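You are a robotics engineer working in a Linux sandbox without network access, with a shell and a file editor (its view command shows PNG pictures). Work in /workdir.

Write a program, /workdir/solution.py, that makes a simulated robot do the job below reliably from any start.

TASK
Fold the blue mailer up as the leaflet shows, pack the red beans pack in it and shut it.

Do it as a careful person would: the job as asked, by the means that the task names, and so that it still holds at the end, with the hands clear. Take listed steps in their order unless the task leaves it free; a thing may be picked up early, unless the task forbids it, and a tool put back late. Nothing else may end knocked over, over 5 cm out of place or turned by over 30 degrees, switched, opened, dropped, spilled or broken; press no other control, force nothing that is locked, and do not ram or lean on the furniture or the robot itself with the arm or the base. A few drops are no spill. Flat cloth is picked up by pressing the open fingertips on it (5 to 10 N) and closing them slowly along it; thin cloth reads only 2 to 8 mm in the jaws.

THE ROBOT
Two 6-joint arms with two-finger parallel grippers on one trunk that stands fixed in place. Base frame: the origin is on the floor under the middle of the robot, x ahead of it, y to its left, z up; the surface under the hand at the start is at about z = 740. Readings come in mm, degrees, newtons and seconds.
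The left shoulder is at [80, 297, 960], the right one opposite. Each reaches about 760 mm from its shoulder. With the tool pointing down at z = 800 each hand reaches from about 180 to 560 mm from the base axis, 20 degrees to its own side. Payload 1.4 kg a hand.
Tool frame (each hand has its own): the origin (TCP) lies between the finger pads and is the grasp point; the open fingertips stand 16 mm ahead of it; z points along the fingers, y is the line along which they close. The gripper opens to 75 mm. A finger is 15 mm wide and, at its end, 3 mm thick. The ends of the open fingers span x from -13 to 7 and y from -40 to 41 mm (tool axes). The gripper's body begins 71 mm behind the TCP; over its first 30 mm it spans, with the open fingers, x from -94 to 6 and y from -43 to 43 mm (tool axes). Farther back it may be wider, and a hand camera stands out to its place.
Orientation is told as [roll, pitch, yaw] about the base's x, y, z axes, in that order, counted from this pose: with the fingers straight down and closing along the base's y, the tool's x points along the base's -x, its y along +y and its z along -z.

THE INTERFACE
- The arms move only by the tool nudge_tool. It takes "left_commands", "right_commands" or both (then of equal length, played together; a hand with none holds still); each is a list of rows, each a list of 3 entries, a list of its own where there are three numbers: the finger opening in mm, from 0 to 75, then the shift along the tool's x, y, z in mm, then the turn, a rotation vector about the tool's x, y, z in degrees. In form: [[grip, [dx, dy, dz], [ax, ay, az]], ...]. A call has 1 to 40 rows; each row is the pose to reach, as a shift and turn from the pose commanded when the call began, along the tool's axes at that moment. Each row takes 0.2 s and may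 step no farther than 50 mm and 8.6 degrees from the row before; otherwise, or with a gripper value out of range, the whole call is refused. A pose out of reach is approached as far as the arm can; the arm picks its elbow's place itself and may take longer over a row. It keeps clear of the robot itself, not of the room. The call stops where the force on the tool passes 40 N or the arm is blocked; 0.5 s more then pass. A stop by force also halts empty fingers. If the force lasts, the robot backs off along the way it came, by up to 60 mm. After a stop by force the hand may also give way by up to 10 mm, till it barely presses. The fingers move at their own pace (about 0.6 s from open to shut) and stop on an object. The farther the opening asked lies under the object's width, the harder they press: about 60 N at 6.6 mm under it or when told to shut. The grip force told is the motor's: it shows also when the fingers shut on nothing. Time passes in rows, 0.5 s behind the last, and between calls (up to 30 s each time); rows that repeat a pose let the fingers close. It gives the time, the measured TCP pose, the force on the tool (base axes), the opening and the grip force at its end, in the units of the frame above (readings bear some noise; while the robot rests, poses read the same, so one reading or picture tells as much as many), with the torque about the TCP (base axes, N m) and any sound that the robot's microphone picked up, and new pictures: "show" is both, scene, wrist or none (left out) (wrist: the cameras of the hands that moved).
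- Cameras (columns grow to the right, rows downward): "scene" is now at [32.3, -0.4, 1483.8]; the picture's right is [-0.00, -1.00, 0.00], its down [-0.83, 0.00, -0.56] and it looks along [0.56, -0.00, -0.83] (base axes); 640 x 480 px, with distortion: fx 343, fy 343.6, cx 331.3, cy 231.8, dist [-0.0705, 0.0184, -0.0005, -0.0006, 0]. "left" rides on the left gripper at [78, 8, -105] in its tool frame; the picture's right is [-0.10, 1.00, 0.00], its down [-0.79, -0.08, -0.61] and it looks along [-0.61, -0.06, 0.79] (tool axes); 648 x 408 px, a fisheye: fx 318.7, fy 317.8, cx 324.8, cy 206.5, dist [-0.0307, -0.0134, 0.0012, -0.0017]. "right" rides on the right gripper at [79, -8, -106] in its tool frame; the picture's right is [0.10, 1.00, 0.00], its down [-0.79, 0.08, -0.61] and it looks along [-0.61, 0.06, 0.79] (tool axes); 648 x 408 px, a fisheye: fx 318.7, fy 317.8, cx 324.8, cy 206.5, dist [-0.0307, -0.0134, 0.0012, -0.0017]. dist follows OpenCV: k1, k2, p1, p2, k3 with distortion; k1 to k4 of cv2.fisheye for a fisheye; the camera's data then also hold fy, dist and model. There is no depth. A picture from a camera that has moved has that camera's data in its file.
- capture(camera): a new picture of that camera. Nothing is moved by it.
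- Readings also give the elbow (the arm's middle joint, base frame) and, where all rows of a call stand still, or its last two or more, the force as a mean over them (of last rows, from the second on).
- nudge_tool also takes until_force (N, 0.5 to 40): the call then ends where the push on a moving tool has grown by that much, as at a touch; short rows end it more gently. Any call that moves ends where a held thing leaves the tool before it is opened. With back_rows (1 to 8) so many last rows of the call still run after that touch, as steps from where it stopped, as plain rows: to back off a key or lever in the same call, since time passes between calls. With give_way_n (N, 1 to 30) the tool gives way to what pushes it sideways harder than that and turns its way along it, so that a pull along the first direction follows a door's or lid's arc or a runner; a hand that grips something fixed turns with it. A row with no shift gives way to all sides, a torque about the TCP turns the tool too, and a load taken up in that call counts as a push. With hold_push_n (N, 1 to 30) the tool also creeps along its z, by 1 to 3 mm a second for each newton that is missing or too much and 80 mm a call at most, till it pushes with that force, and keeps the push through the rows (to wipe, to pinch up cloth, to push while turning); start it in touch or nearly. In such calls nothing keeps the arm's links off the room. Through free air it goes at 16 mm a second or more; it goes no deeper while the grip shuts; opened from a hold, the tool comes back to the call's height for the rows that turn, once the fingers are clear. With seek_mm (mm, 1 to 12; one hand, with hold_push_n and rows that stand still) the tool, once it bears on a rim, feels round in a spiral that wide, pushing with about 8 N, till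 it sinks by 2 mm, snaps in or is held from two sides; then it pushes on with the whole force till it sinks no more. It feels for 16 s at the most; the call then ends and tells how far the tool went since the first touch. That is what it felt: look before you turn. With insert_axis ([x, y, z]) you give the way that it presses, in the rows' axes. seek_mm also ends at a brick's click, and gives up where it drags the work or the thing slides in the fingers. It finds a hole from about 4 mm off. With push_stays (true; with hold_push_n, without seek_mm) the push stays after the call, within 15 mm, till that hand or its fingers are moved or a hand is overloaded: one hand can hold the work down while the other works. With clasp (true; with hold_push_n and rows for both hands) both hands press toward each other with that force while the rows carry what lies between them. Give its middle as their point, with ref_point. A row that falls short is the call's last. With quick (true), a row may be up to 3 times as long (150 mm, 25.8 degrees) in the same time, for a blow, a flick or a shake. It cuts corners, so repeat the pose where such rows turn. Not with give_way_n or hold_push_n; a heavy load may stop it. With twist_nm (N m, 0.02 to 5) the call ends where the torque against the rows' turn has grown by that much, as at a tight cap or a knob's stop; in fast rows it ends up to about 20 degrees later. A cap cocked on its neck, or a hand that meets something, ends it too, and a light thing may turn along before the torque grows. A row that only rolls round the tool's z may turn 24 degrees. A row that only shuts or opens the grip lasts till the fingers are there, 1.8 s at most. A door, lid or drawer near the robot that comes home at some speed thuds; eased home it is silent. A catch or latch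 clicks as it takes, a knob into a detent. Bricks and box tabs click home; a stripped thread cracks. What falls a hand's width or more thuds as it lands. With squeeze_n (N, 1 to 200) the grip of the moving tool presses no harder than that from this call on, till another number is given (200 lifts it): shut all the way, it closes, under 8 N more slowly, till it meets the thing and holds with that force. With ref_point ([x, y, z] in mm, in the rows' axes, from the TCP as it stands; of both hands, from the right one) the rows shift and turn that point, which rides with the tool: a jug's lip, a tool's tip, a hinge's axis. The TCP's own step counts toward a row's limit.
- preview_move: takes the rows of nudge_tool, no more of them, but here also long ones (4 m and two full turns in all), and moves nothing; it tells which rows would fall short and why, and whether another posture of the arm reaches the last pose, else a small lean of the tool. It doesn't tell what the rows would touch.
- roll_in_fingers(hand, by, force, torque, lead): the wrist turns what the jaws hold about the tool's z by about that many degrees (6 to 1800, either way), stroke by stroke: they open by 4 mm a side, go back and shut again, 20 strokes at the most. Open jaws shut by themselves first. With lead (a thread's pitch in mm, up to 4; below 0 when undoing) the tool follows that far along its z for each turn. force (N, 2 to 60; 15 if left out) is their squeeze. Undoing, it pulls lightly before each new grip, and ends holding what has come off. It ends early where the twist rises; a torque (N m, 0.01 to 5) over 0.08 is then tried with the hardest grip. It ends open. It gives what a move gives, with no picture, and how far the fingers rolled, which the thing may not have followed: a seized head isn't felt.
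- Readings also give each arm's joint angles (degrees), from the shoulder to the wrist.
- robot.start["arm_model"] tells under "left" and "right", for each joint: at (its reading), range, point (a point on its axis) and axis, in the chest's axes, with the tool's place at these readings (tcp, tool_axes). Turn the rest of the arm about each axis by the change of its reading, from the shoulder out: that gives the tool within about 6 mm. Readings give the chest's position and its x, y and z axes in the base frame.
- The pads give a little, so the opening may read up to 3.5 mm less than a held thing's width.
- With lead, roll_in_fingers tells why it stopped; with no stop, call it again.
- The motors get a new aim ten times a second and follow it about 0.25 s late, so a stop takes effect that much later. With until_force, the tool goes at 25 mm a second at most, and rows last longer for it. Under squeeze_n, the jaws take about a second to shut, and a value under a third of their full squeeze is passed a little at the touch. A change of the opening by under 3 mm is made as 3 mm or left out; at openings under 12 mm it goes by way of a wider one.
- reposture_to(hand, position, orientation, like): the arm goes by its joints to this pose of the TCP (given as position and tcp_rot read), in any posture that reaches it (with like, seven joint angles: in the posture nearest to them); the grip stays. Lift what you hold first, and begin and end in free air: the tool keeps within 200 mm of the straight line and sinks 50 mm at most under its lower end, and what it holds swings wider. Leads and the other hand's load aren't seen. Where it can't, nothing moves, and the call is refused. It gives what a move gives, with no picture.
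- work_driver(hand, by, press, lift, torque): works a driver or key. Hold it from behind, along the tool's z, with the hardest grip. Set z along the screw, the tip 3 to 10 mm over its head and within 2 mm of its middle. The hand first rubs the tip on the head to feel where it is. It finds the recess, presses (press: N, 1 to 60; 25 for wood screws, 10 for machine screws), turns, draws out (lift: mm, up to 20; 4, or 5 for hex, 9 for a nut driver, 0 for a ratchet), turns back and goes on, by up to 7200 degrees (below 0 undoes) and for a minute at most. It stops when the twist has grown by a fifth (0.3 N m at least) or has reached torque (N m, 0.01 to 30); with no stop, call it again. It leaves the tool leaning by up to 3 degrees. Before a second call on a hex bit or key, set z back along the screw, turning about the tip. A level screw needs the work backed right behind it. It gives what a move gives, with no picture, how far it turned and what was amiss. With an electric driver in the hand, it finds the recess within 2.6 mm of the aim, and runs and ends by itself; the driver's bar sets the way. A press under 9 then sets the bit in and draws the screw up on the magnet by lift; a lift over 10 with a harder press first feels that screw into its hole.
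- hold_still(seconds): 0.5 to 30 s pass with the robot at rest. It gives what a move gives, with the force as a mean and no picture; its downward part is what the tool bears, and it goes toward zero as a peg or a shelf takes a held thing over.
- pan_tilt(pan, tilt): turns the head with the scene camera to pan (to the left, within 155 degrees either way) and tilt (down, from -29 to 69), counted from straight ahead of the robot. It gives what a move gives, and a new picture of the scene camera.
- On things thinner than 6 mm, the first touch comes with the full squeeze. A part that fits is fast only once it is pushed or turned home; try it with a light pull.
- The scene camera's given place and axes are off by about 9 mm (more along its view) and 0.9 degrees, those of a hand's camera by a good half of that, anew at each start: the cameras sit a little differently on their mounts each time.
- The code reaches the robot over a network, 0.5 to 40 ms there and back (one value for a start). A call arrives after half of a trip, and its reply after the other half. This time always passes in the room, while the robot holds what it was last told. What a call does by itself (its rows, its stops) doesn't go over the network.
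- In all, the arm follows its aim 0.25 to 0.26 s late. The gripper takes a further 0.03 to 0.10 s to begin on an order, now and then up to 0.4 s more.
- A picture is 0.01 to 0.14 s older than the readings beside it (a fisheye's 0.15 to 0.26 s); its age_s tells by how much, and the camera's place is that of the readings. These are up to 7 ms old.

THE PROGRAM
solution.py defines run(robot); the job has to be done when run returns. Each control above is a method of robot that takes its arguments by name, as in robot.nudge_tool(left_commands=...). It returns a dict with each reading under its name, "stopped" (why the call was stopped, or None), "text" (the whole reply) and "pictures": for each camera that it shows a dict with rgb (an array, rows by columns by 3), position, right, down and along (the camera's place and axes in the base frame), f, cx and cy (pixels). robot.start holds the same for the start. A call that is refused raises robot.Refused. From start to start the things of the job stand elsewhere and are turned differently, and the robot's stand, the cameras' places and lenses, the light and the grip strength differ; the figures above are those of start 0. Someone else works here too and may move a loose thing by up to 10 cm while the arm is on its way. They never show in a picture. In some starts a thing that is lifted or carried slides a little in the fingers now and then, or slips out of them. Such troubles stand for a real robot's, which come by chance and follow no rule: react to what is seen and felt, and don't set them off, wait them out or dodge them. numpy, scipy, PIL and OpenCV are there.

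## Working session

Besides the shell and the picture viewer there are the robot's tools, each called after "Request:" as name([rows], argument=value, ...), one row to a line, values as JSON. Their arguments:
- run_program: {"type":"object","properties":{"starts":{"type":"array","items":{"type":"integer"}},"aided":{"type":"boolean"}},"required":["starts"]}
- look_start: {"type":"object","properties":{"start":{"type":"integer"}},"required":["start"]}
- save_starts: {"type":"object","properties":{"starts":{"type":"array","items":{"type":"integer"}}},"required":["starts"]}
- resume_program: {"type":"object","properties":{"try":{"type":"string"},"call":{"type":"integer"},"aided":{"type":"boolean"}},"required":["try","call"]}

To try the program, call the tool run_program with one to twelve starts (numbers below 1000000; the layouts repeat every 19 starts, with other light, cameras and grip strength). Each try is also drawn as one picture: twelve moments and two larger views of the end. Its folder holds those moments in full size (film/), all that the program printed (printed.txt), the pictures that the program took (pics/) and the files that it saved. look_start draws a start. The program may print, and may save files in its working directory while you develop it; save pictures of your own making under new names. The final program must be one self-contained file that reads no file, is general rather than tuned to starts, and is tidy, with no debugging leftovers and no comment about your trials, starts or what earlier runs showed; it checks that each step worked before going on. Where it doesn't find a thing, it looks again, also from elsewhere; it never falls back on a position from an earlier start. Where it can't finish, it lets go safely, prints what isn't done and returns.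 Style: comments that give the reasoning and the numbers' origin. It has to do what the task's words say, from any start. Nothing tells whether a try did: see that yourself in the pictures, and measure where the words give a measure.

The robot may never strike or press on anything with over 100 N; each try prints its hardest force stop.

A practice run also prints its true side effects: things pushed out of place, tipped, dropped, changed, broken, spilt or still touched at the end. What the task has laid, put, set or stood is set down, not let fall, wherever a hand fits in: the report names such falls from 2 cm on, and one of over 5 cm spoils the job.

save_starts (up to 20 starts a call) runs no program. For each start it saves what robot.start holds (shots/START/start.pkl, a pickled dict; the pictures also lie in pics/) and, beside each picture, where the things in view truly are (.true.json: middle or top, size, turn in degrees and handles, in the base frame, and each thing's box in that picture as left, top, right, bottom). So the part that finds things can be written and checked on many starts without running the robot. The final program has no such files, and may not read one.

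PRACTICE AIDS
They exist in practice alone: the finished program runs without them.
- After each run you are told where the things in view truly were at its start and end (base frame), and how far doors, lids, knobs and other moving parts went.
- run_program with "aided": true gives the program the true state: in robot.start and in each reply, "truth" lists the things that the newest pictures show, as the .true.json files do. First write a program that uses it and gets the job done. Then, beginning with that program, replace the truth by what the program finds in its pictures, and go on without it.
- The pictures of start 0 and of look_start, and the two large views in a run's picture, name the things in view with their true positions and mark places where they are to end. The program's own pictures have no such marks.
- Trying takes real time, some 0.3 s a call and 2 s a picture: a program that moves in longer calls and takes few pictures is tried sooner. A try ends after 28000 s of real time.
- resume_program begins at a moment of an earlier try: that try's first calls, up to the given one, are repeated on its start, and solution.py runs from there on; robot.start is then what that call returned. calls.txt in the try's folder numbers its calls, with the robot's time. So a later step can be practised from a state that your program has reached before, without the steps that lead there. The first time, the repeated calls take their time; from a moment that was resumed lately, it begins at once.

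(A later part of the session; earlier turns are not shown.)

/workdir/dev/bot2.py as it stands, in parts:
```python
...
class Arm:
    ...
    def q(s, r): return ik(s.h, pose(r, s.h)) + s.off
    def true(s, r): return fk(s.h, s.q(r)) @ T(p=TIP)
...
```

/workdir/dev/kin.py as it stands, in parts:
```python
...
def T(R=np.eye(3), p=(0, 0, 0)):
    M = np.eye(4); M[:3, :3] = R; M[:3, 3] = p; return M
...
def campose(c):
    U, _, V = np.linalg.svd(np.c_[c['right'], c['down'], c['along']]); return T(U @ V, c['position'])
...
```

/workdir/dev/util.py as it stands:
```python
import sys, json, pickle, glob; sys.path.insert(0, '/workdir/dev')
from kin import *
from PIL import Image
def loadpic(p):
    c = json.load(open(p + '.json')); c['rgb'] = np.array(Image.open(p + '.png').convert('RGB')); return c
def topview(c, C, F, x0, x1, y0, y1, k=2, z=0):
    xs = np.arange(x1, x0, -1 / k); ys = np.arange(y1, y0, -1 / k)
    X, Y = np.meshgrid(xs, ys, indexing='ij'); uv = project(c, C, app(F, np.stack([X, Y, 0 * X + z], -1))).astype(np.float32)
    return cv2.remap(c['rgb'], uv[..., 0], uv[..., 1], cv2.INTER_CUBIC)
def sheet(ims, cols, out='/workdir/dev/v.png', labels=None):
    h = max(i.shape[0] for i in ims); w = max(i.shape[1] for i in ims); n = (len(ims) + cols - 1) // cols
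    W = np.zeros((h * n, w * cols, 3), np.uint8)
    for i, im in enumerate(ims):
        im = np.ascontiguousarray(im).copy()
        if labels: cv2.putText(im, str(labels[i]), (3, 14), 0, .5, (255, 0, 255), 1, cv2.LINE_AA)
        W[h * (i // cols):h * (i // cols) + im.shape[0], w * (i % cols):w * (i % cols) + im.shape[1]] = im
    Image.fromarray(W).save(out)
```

View /workdir/start0/pics/000_scene.png

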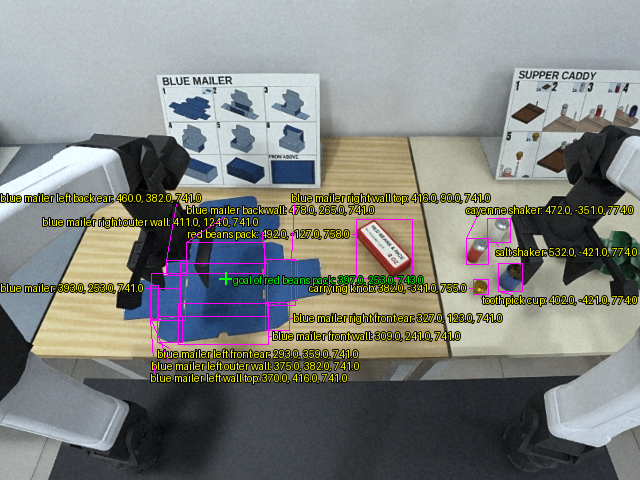

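View /workdir/dev/leaf.png

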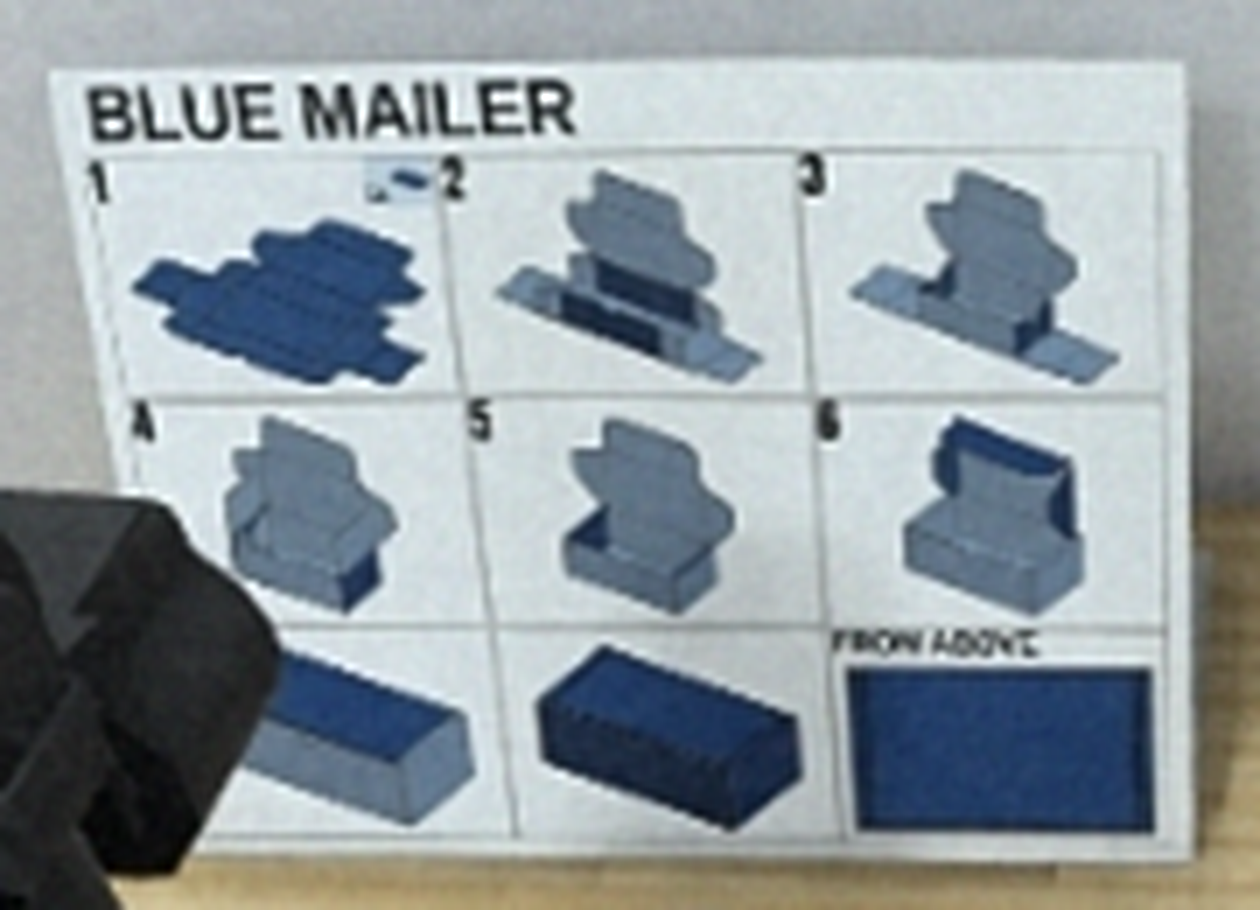

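```bash
cd /workdir; ls runs/012_start18 runs/012_start18/*/ | head -80; cat runs/012_start18/printed.txt | head -60; python3 -c "
import json
d=json.load(open('shots/18/pics/000_scene.true.json'))
for t in (d if isinstance(d,list) else d.get('things',d)): print(t)
"
```

```text
runs/012_start18:
calls.txt
film
film.png
log.pkl
pics
printed.txt
solution.py

runs/012_start18/film/:
00_0s.png
01_5s.png
02_12s.png
03_15s.png
04_20s.png
05_21s.png
06_27s.png
07_32s.png
08_36s.png
09_41s.png
10_47s.png
11_47s.png

runs/012_start18/pics/:
000_left.json
000_left.png
000_right.json
000_right.png
000_scene.json
000_scene.png
009_scene.json
009_scene.png
015_right.json
015_right.png
016_scene.json
016_scene.png
026_scene.json
026_scene.png
027_right.json
027_right.png
036_right.json
036_right.png
038_right.json
038_right.png
038_scene.json
038_scene.png
7 free r [  -2.5 -217.9    9. ] e[-2.5 -0.7 -1.9] F[-1.1  0.4  1.8] | M[322.0, 98.0, 741.0] -75.0 t0 riw=14 rwt=6
8 roll95 r [  -3.4 -147.2   54.7] e[-3.4 -6.2 -2.2] F[-3.7 -4.9  0.2] | M[322.0, 98.0, 741.0] -75.0 t0 riw=46 rwt=23 row=13
9 roll145 r [  -3.  -117.2   31.1] e[ -3.  -12.2  -7.1] F[-4.1 -3.6  1.8] | M[322.0, 98.0, 741.0] -75.0 t0 riw=120 row=3 rwt=21
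10 roll165 r [  -2.7 -110.    18.8] e[ -2.7 -12.1  -4.8] F[ 0.5 -1.3  2.5] | M[322.0, 98.0, 741.0] -75.0 t0 riw=144 rwt=19
11 roll180 r [  -3. -108.   10.] e[ -3.  -11.8  -1.6] F[ 0.4 -1.7  4.7] | M[322.0, 98.0, 741.0] -75.0 t0 riw=154 rwt=24
12 press r [  -3.3 -107.6    8.8] e[ -3.3 -11.4  -2.8] F[-2.4 -3.5  8.5] | M[322.0, 98.0, 741.0] -75.0 t0 riw=154 rwt=26
14 free r [  -0.6 -167.9   49.9] e[-0.6 -1.7 -2.9] F[ 2.7  0.7 -2.1] | M[322.0, 98.0, 741.0] -75.0 t0 riw=91 rwt=12
16 at fold r [  -0.3 -125.3    5.2] e[-0.3  5.7  1.7] F[-4.4 -6.2  1.2] | M[322.0, 99.0, 741.0] -75.0 t0 riw=91 rwt=12
17 root35 r [   0.6 -119.6   34.5] e[ 0.6 -7.8 -5.2] F[-0.4 -4.6 -2. ] | M[322.0, 99.0, 741.0] -75.0 t0 riw=91 row=23 rwt=12
18 root65 r [  0.3 -86.7  58.7] e[ 0.3 -2.  -0.4] F[-1.6 -2.7 -0.4] | M[322.0, 99.0, 741.0] -75.0 t0 riw=91 rwt=12 row=61
19 root95 r [  0.2 -59.8  64.2] e[0.2 0.5 1.9] F[ 2.4 -1.7  2.2] | M[322.0, 99.0, 741.0] -75.0 t0 riw=91 rwt=12 row=91
22 pinch50 57.8 0.3 r [ -1.7 -78.1  50.4] e[-1.7 -0.8 -3.1] F[-3.7 -1.6  1.3] | M[322.0, 99.0, 741.0] -75.0 t0 riw=98 rwt=11 row=78
23 pinch45 43.1 0.6 r [ -1.1 -72.   43.2] e[-1.1  5.9  3.2] F[-4.3 -4.8 -0.3] | M[322.0, 99.0, 741.0] -75.0 t0 riw=106 rwt=13 row=92
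24 pinch42 42.6 1.1 r [  0.3 -72.3  30.4] e[0.3 6.7 6.4] F[-4.4 -5.   2.1] | M[322.0, 99.0, 741.0] -75.0 t0 riw=120 row=92 rwt=15
25 pinch30 28.3 1.1 r [  0.7 -80.8  22.1] e[0.7 4.2 4.1] F[3.8 0.7 2.8] | M[322.0, 99.0, 741.0] -75.0 t0 riw=137 row=90 rwt=17
26 pinch20 19.9 0.8 r [  0.8 -85.7  17.8] e[0.8 4.3 1.8] F[2.9 1.6 0.8] | M[322.0, 99.0, 741.0] -75.0 t0 riw=146 row=89 rwt=18
27 pinch12 11.6 0.9 r [  0.8 -89.5  17. ] e[0.8 4.5 1. ] F[ 0.3 -0.6 -0.7] | M[322.0, 99.0, 741.0] -75.0 t0 row=89 riw=154 rwt=19
28 pinch5 5.3 58.2 r [  0.7 -92.   16.8] e[0.7 3.  0.8] F[2.9 1.8 0.8] | M[322.0, 99.0, 741.0] -75.0 t0 row=90 riw=154 rwt=26
31 free r [  2.1 -97.   95.8] e[ 2.1 -2.  -0.2] F[ 4.6  2.  -0.2] | M[322.0, 99.0, 741.0] -75.0 t0 riw=93 rwt=12 row=49
real 115.45925831794739
{'name': 'blue mailer', 'centre': [321.0, 96.0, 741.0], 'size': [196.0, 108.0, 3.0], 'yaw': -74.0, 'tilt': 0, 'foot_top_z': [740.0, 743.0], 'box': [217, 245, 308, 323]}
{'name': 'red beans pack', 'centre': [412.0, -306.0, 758.0], 'size': [145.0, 56.0, 36.0], 'yaw': -111.0, 'tilt': 0, 'foot_top_z': [740.0, 776.0], 'box': [374, 193, 432, 222]}
{'name': 'blue mailer inside', 'top': [325.0, 97.0, 743.0], 'size': [152.0, 81.0], 'yaw': -74.0}
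{'name': 'carrying knob', 'centre': [332.0, -491.0, 755.0], 'size': [30.0, 30.0, 31.0], 'yaw': -90.0, 'tilt': 0, 'foot_top_z': [740.0, 771.0], 'box': [471, 209, 485, 222]}
{'name': 'blue mailer left outer wall', 'centre': [287.0, 221.0, 741.0], 'moves': 'turns', 'axis': [0.96, 0.27, 0.0], 'pivot': [295.0, 191.0, 741.0], 'now': -0.0, 'shut_open': [90.0, 0.0], 'box': [192, 283, 234, 337]}
{'name': 'toothpick cup', 'centre': [352.0, -571.0, 774.0], 'size': [48.0, 48.0, 68.0], 'yaw': -90.0, 'tilt': 0, 'foot_top_z': [740.0, 808.0], 'box': [488, 187, 514, 213]}
{'name': 'blue mailer front wall', 'centre': [239.0, 73.0, 741.0], 'moves': 'turns', 'axis': [-0.27, 0.96, 0.0], 'pivot': [269.0, 81.0, 741.0], 'now': 0.0, 'shut_open': [90.0, 0.0], 'box': [236, 280, 320, 344]}
{'name': 'blue mailer left front ear', 'centre': [209.0, 188.0, 741.0], 'handles': [[208.0, 206.0, 741.0]], 'moves': 'turns', 'axis': [0.96, 0.27, 0.0], 'pivot': [213.0, 164.0, 741.0], 'now': -0.0, 'shut_open': [90.0, 0.0], 'box': [217, 322, 246, 350]}
{'name': 'blue mailer back wall', 'centre': [404.0, 119.0, 741.0], 'moves': 'turns', 'axis': [0.27, -0.96, 0.0], 'pivot': [373.0, 110.0, 741.0], 'now': -0.0, 'shut_open': [90.0, 0.0], 'box': [208, 227, 286, 283]}
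{'name': 'blue mailer left back ear', 'centre': [371.0, 233.0, 741.0], 'handles': [[362.0, 249.0, 741.0]], 'moves': 'turns', 'axis': [0.96, 0.27, 0.0], 'pivot': [379.0, 210.0, 741.0], 'now': 0.0, 'shut_open': [90.0, 0.0], 'box': [193, 263, 217, 291]}
{'name': 'blue mailer left wall top', 'centre': [277.0, 255.0, 741.0], 'moves': 'turns', 'axis': [0.96, 0.27, 0.0], 'pivot': [278.0, 251.0, 741.0], 'now': 0.0, 'shut_open': [90.0, 0.0], 'box': [191, 298, 208, 336]}
{'name': 'cayenne shaker', 'centre': [422.0, -501.0, 774.0], 'size': [34.0, 34.0, 68.0], 'yaw': -90.0, 'tilt': 0, 'foot_top_z': [740.0, 808.0], 'box': [457, 173, 477, 197]}
{'name': 'blue mailer left inner wall', 'centre': [268.0, 288.0, 741.0], 'handles': [[262.0, 310.0, 741.0]], 'moves': 'turns', 'axis': [0.96, 0.27, 0.0], 'pivot': [277.0, 258.0, 741.0], 'now': 0.0, 'shut_open': [90.0, 0.0], 'box': [167, 298, 206, 350]}
{'name': 'blue mailer right outer wall', 'centre': [356.0, -29.0, 741.0], 'moves': 'turns', 'axis': [-0.96, -0.27, 0.0], 'pivot': [348.0, 1.0, 741.0], 'now': -0.0, 'shut_open': [90.0, 0.0], 'box': [288, 234, 330, 279]}
{'name': 'blue mailer lid', 'centre': [485.0, 141.0, 741.0], 'moves': 'turns', 'axis': [0.27, -0.96, 0.0], 'pivot': [434.0, 127.0, 741.0], 'now': -0.0, 'shut_open': [90.0, 0.0], 'box': [197, 201, 272, 261]}
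{'name': 'blue mailer left lid wing', 'centre': [455.0, 247.0, 741.0], 'handles': [[459.0, 272.0, 741.0]], 'moves': 'turns', 'axis': [0.96, 0.27, 0.0], 'pivot': [460.0, 224.0, 741.0], 'now': 0.0, 'shut_open': [90.0, 0.0], 'box': [182, 233, 211, 263]}
```

```bash
cd /workdir/dev; cat > lay.py <<'E'
from util import *
exec(open('vis.py').read())
ims=[]
for s in range(19):
    p='/workdir/shots/%d/pics/000_scene'%s
    c=loadpic(p); d=json.load(open(p+'.true.json'))
    d=d if isinstance(d,list) else d['things']
    t={x['name']:x for x in d}
    k=.3
    im=topview(c,campose(c),T(p=(0,0,740)),50,900,-600,700,k)
    im=np.ascontiguousarray(im)
    px=lambda x,y:(int((700-y)*k),int((900-x)*k))
    for sy in (300,-300): cv2.circle(im,px(60,sy),int(500*k),(255,0,255),1)
    cv2.line(im,px(50,0),px(900,0),(0,255,0),1)
    m=t['blue mailer']; q=t['red beans pack']
    print(s,m['centre'][:2],m['yaw']+90,q['centre'][:2],q['yaw'],q['size'],m['size'])
    ims.append(im)
sheet(ims,4,labels=list(range(19)))
E
python3 lay.py
```

```text
0 [393.0, 253.0] 8.0 [492.0, -127.0] -146.0 [145.0, 56.0, 36.0] [196.0, 108.0, 3.0]
1 [235.0, 17.0] -5.0 [430.0, -180.0] -151.0 [145.0, 56.0, 36.0] [196.0, 108.0, 3.0]
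2 [304.0, 165.0] 12.0 [460.0, -93.0] -95.0 [145.0, 56.0, 36.0] [196.0, 108.0, 3.0]
3 [418.0, 151.0] -1.0 [624.0, -118.0] -4.0 [145.0, 56.0, 36.0] [196.0, 108.0, 3.0]
4 [366.0, 226.0] -16.0 [355.0, -133.0] 52.0 [145.0, 56.0, 36.0] [196.0, 108.0, 3.0]
5 [416.0, 208.0] 31.0 [451.0, -107.0] 145.0 [145.0, 56.0, 36.0] [196.0, 108.0, 3.0]
6 [401.0, 187.0] 30.0 [488.0, -203.0] -96.0 [145.0, 56.0, 36.0] [196.0, 108.0, 3.0]
7 [409.0, 271.0] 15.0 [489.0, -102.0] 51.0 [145.0, 56.0, 36.0] [196.0, 108.0, 3.0]
8 [355.0, 300.0] 18.0 [558.0, -67.0] -8.0 [145.0, 56.0, 36.0] [196.0, 108.0, 3.0]
9 [250.0, 99.0] 4.0 [463.0, -103.0] 135.0 [145.0, 56.0, 36.0] [196.0, 108.0, 3.0]
10 [285.0, 150.0] 7.0 [431.0, -176.0] 60.0 [145.0, 56.0, 36.0] [196.0, 108.0, 3.0]
11 [293.0, 136.0] 10.0 [453.0, -151.0] -135.0 [145.0, 56.0, 36.0] [196.0, 108.0, 3.0]
12 [370.0, 148.0] -27.0 [538.0, -183.0] -120.0 [145.0, 56.0, 36.0] [196.0, 108.0, 3.0]
13 [281.0, 134.0] 5.0 [411.0, -143.0] 114.0 [145.0, 56.0, 36.0] [196.0, 108.0, 3.0]
14 [374.0, 299.0] 30.0 [482.0, -130.0] 19.0 [145.0, 56.0, 36.0] [196.0, 108.0, 3.0]
15 [471.0, 140.0] 16.0 [515.0, -162.0] -169.0 [145.0, 56.0, 36.0] [196.0, 108.0, 3.0]
16 [404.0, 290.0] -26.0 [386.0, -95.0] 2.0 [145.0, 56.0, 36.0] [196.0, 108.0, 3.0]
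17 [364.0, 163.0] -9.0 [421.0, -106.0] -126.0 [145.0, 56.0, 36.0] [196.0, 108.0, 3.0]
18 [321.0, 96.0] 16.0 [412.0, -306.0] -111.0 [145.0, 56.0, 36.0] [196.0, 108.0, 3.0]
```

View /workdir/dev/v.png

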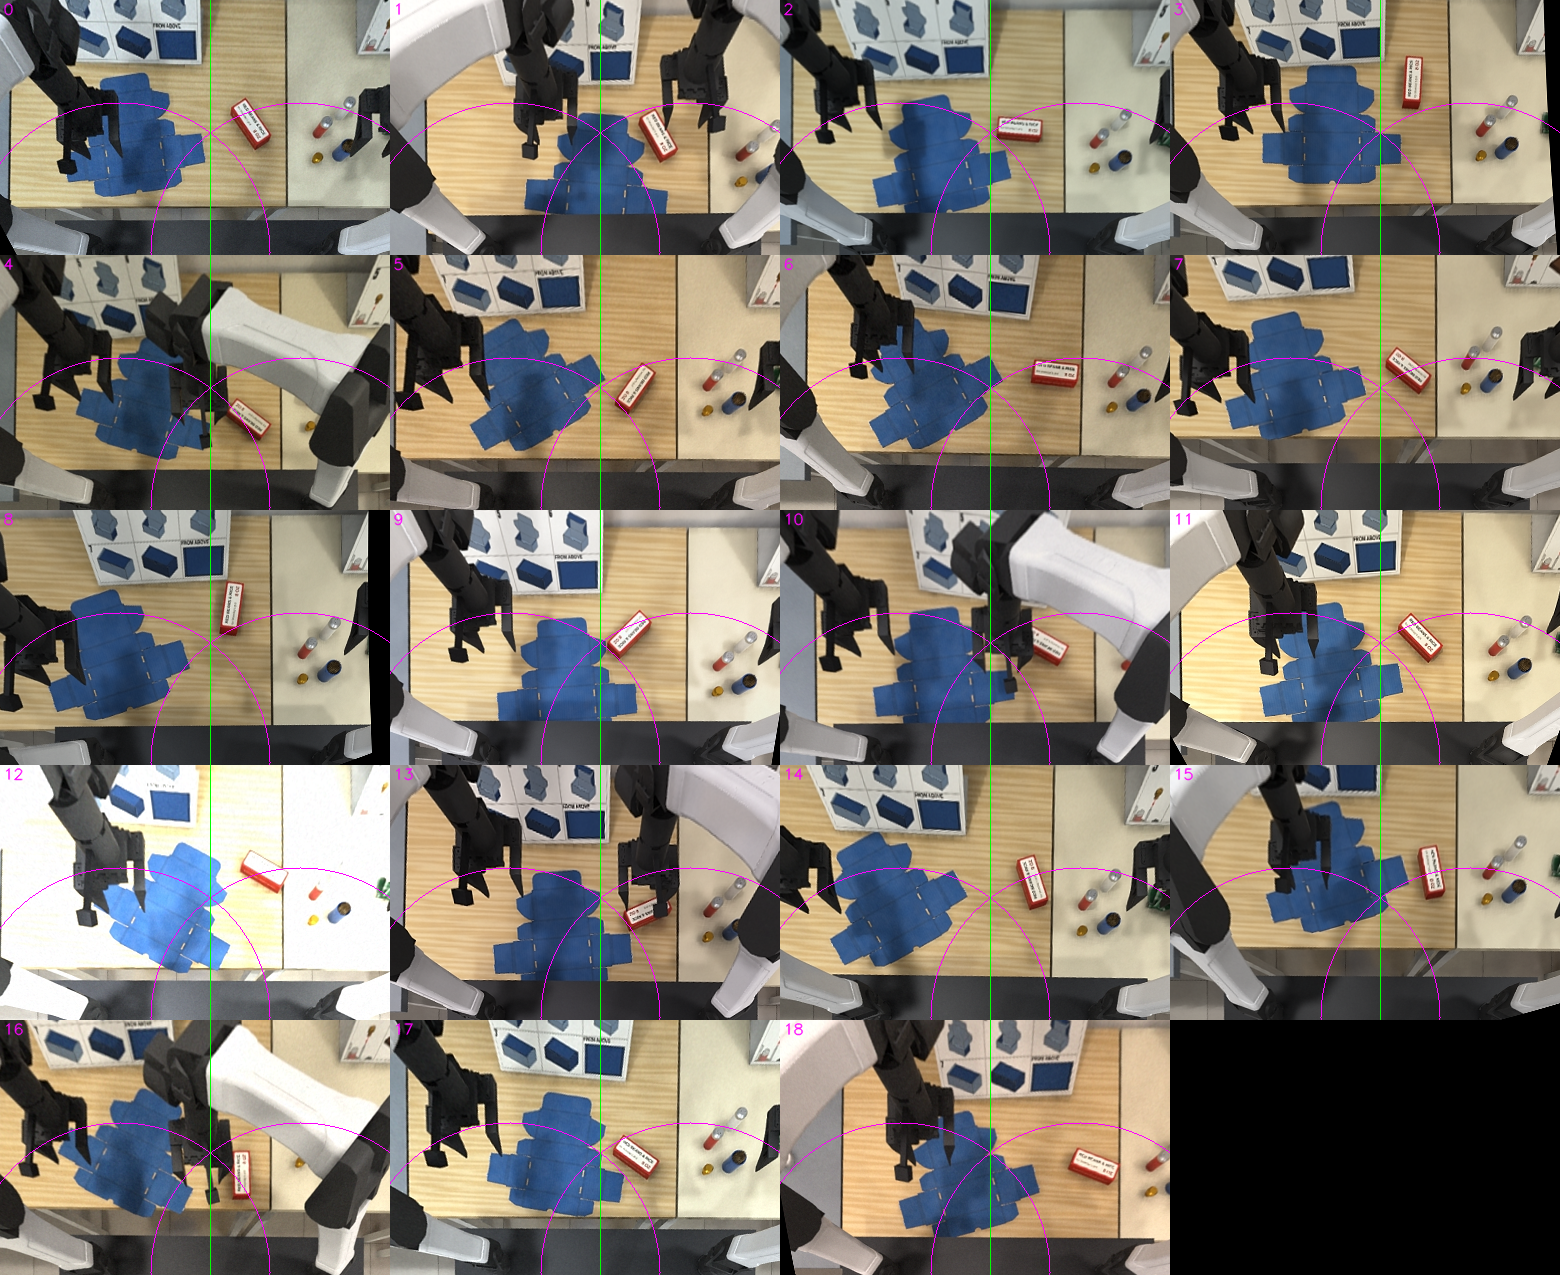

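```bash
cd /workdir/dev; python3 -c "
from util import *
ims=[np.array(Image.open('/workdir/runs/012_start18/film/%s.png'%n).convert('RGB')) for n in ('02_12s','04_20s','08_36s','09_41s')]
print(ims[0].shape)
sheet(ims,2)
"; ls /workdir/runs/003_start18/pics | wc -l; cat /workdir/runs/012_start18/calls.txt | head -5
```

```text
(400, 640, 3)
132
1 3.5 s nudge_tool
2 5.2 s nudge_tool
3 7.1 s nudge_tool
4 8.4 s nudge_tool
5 9.5 s nudge_tool
```

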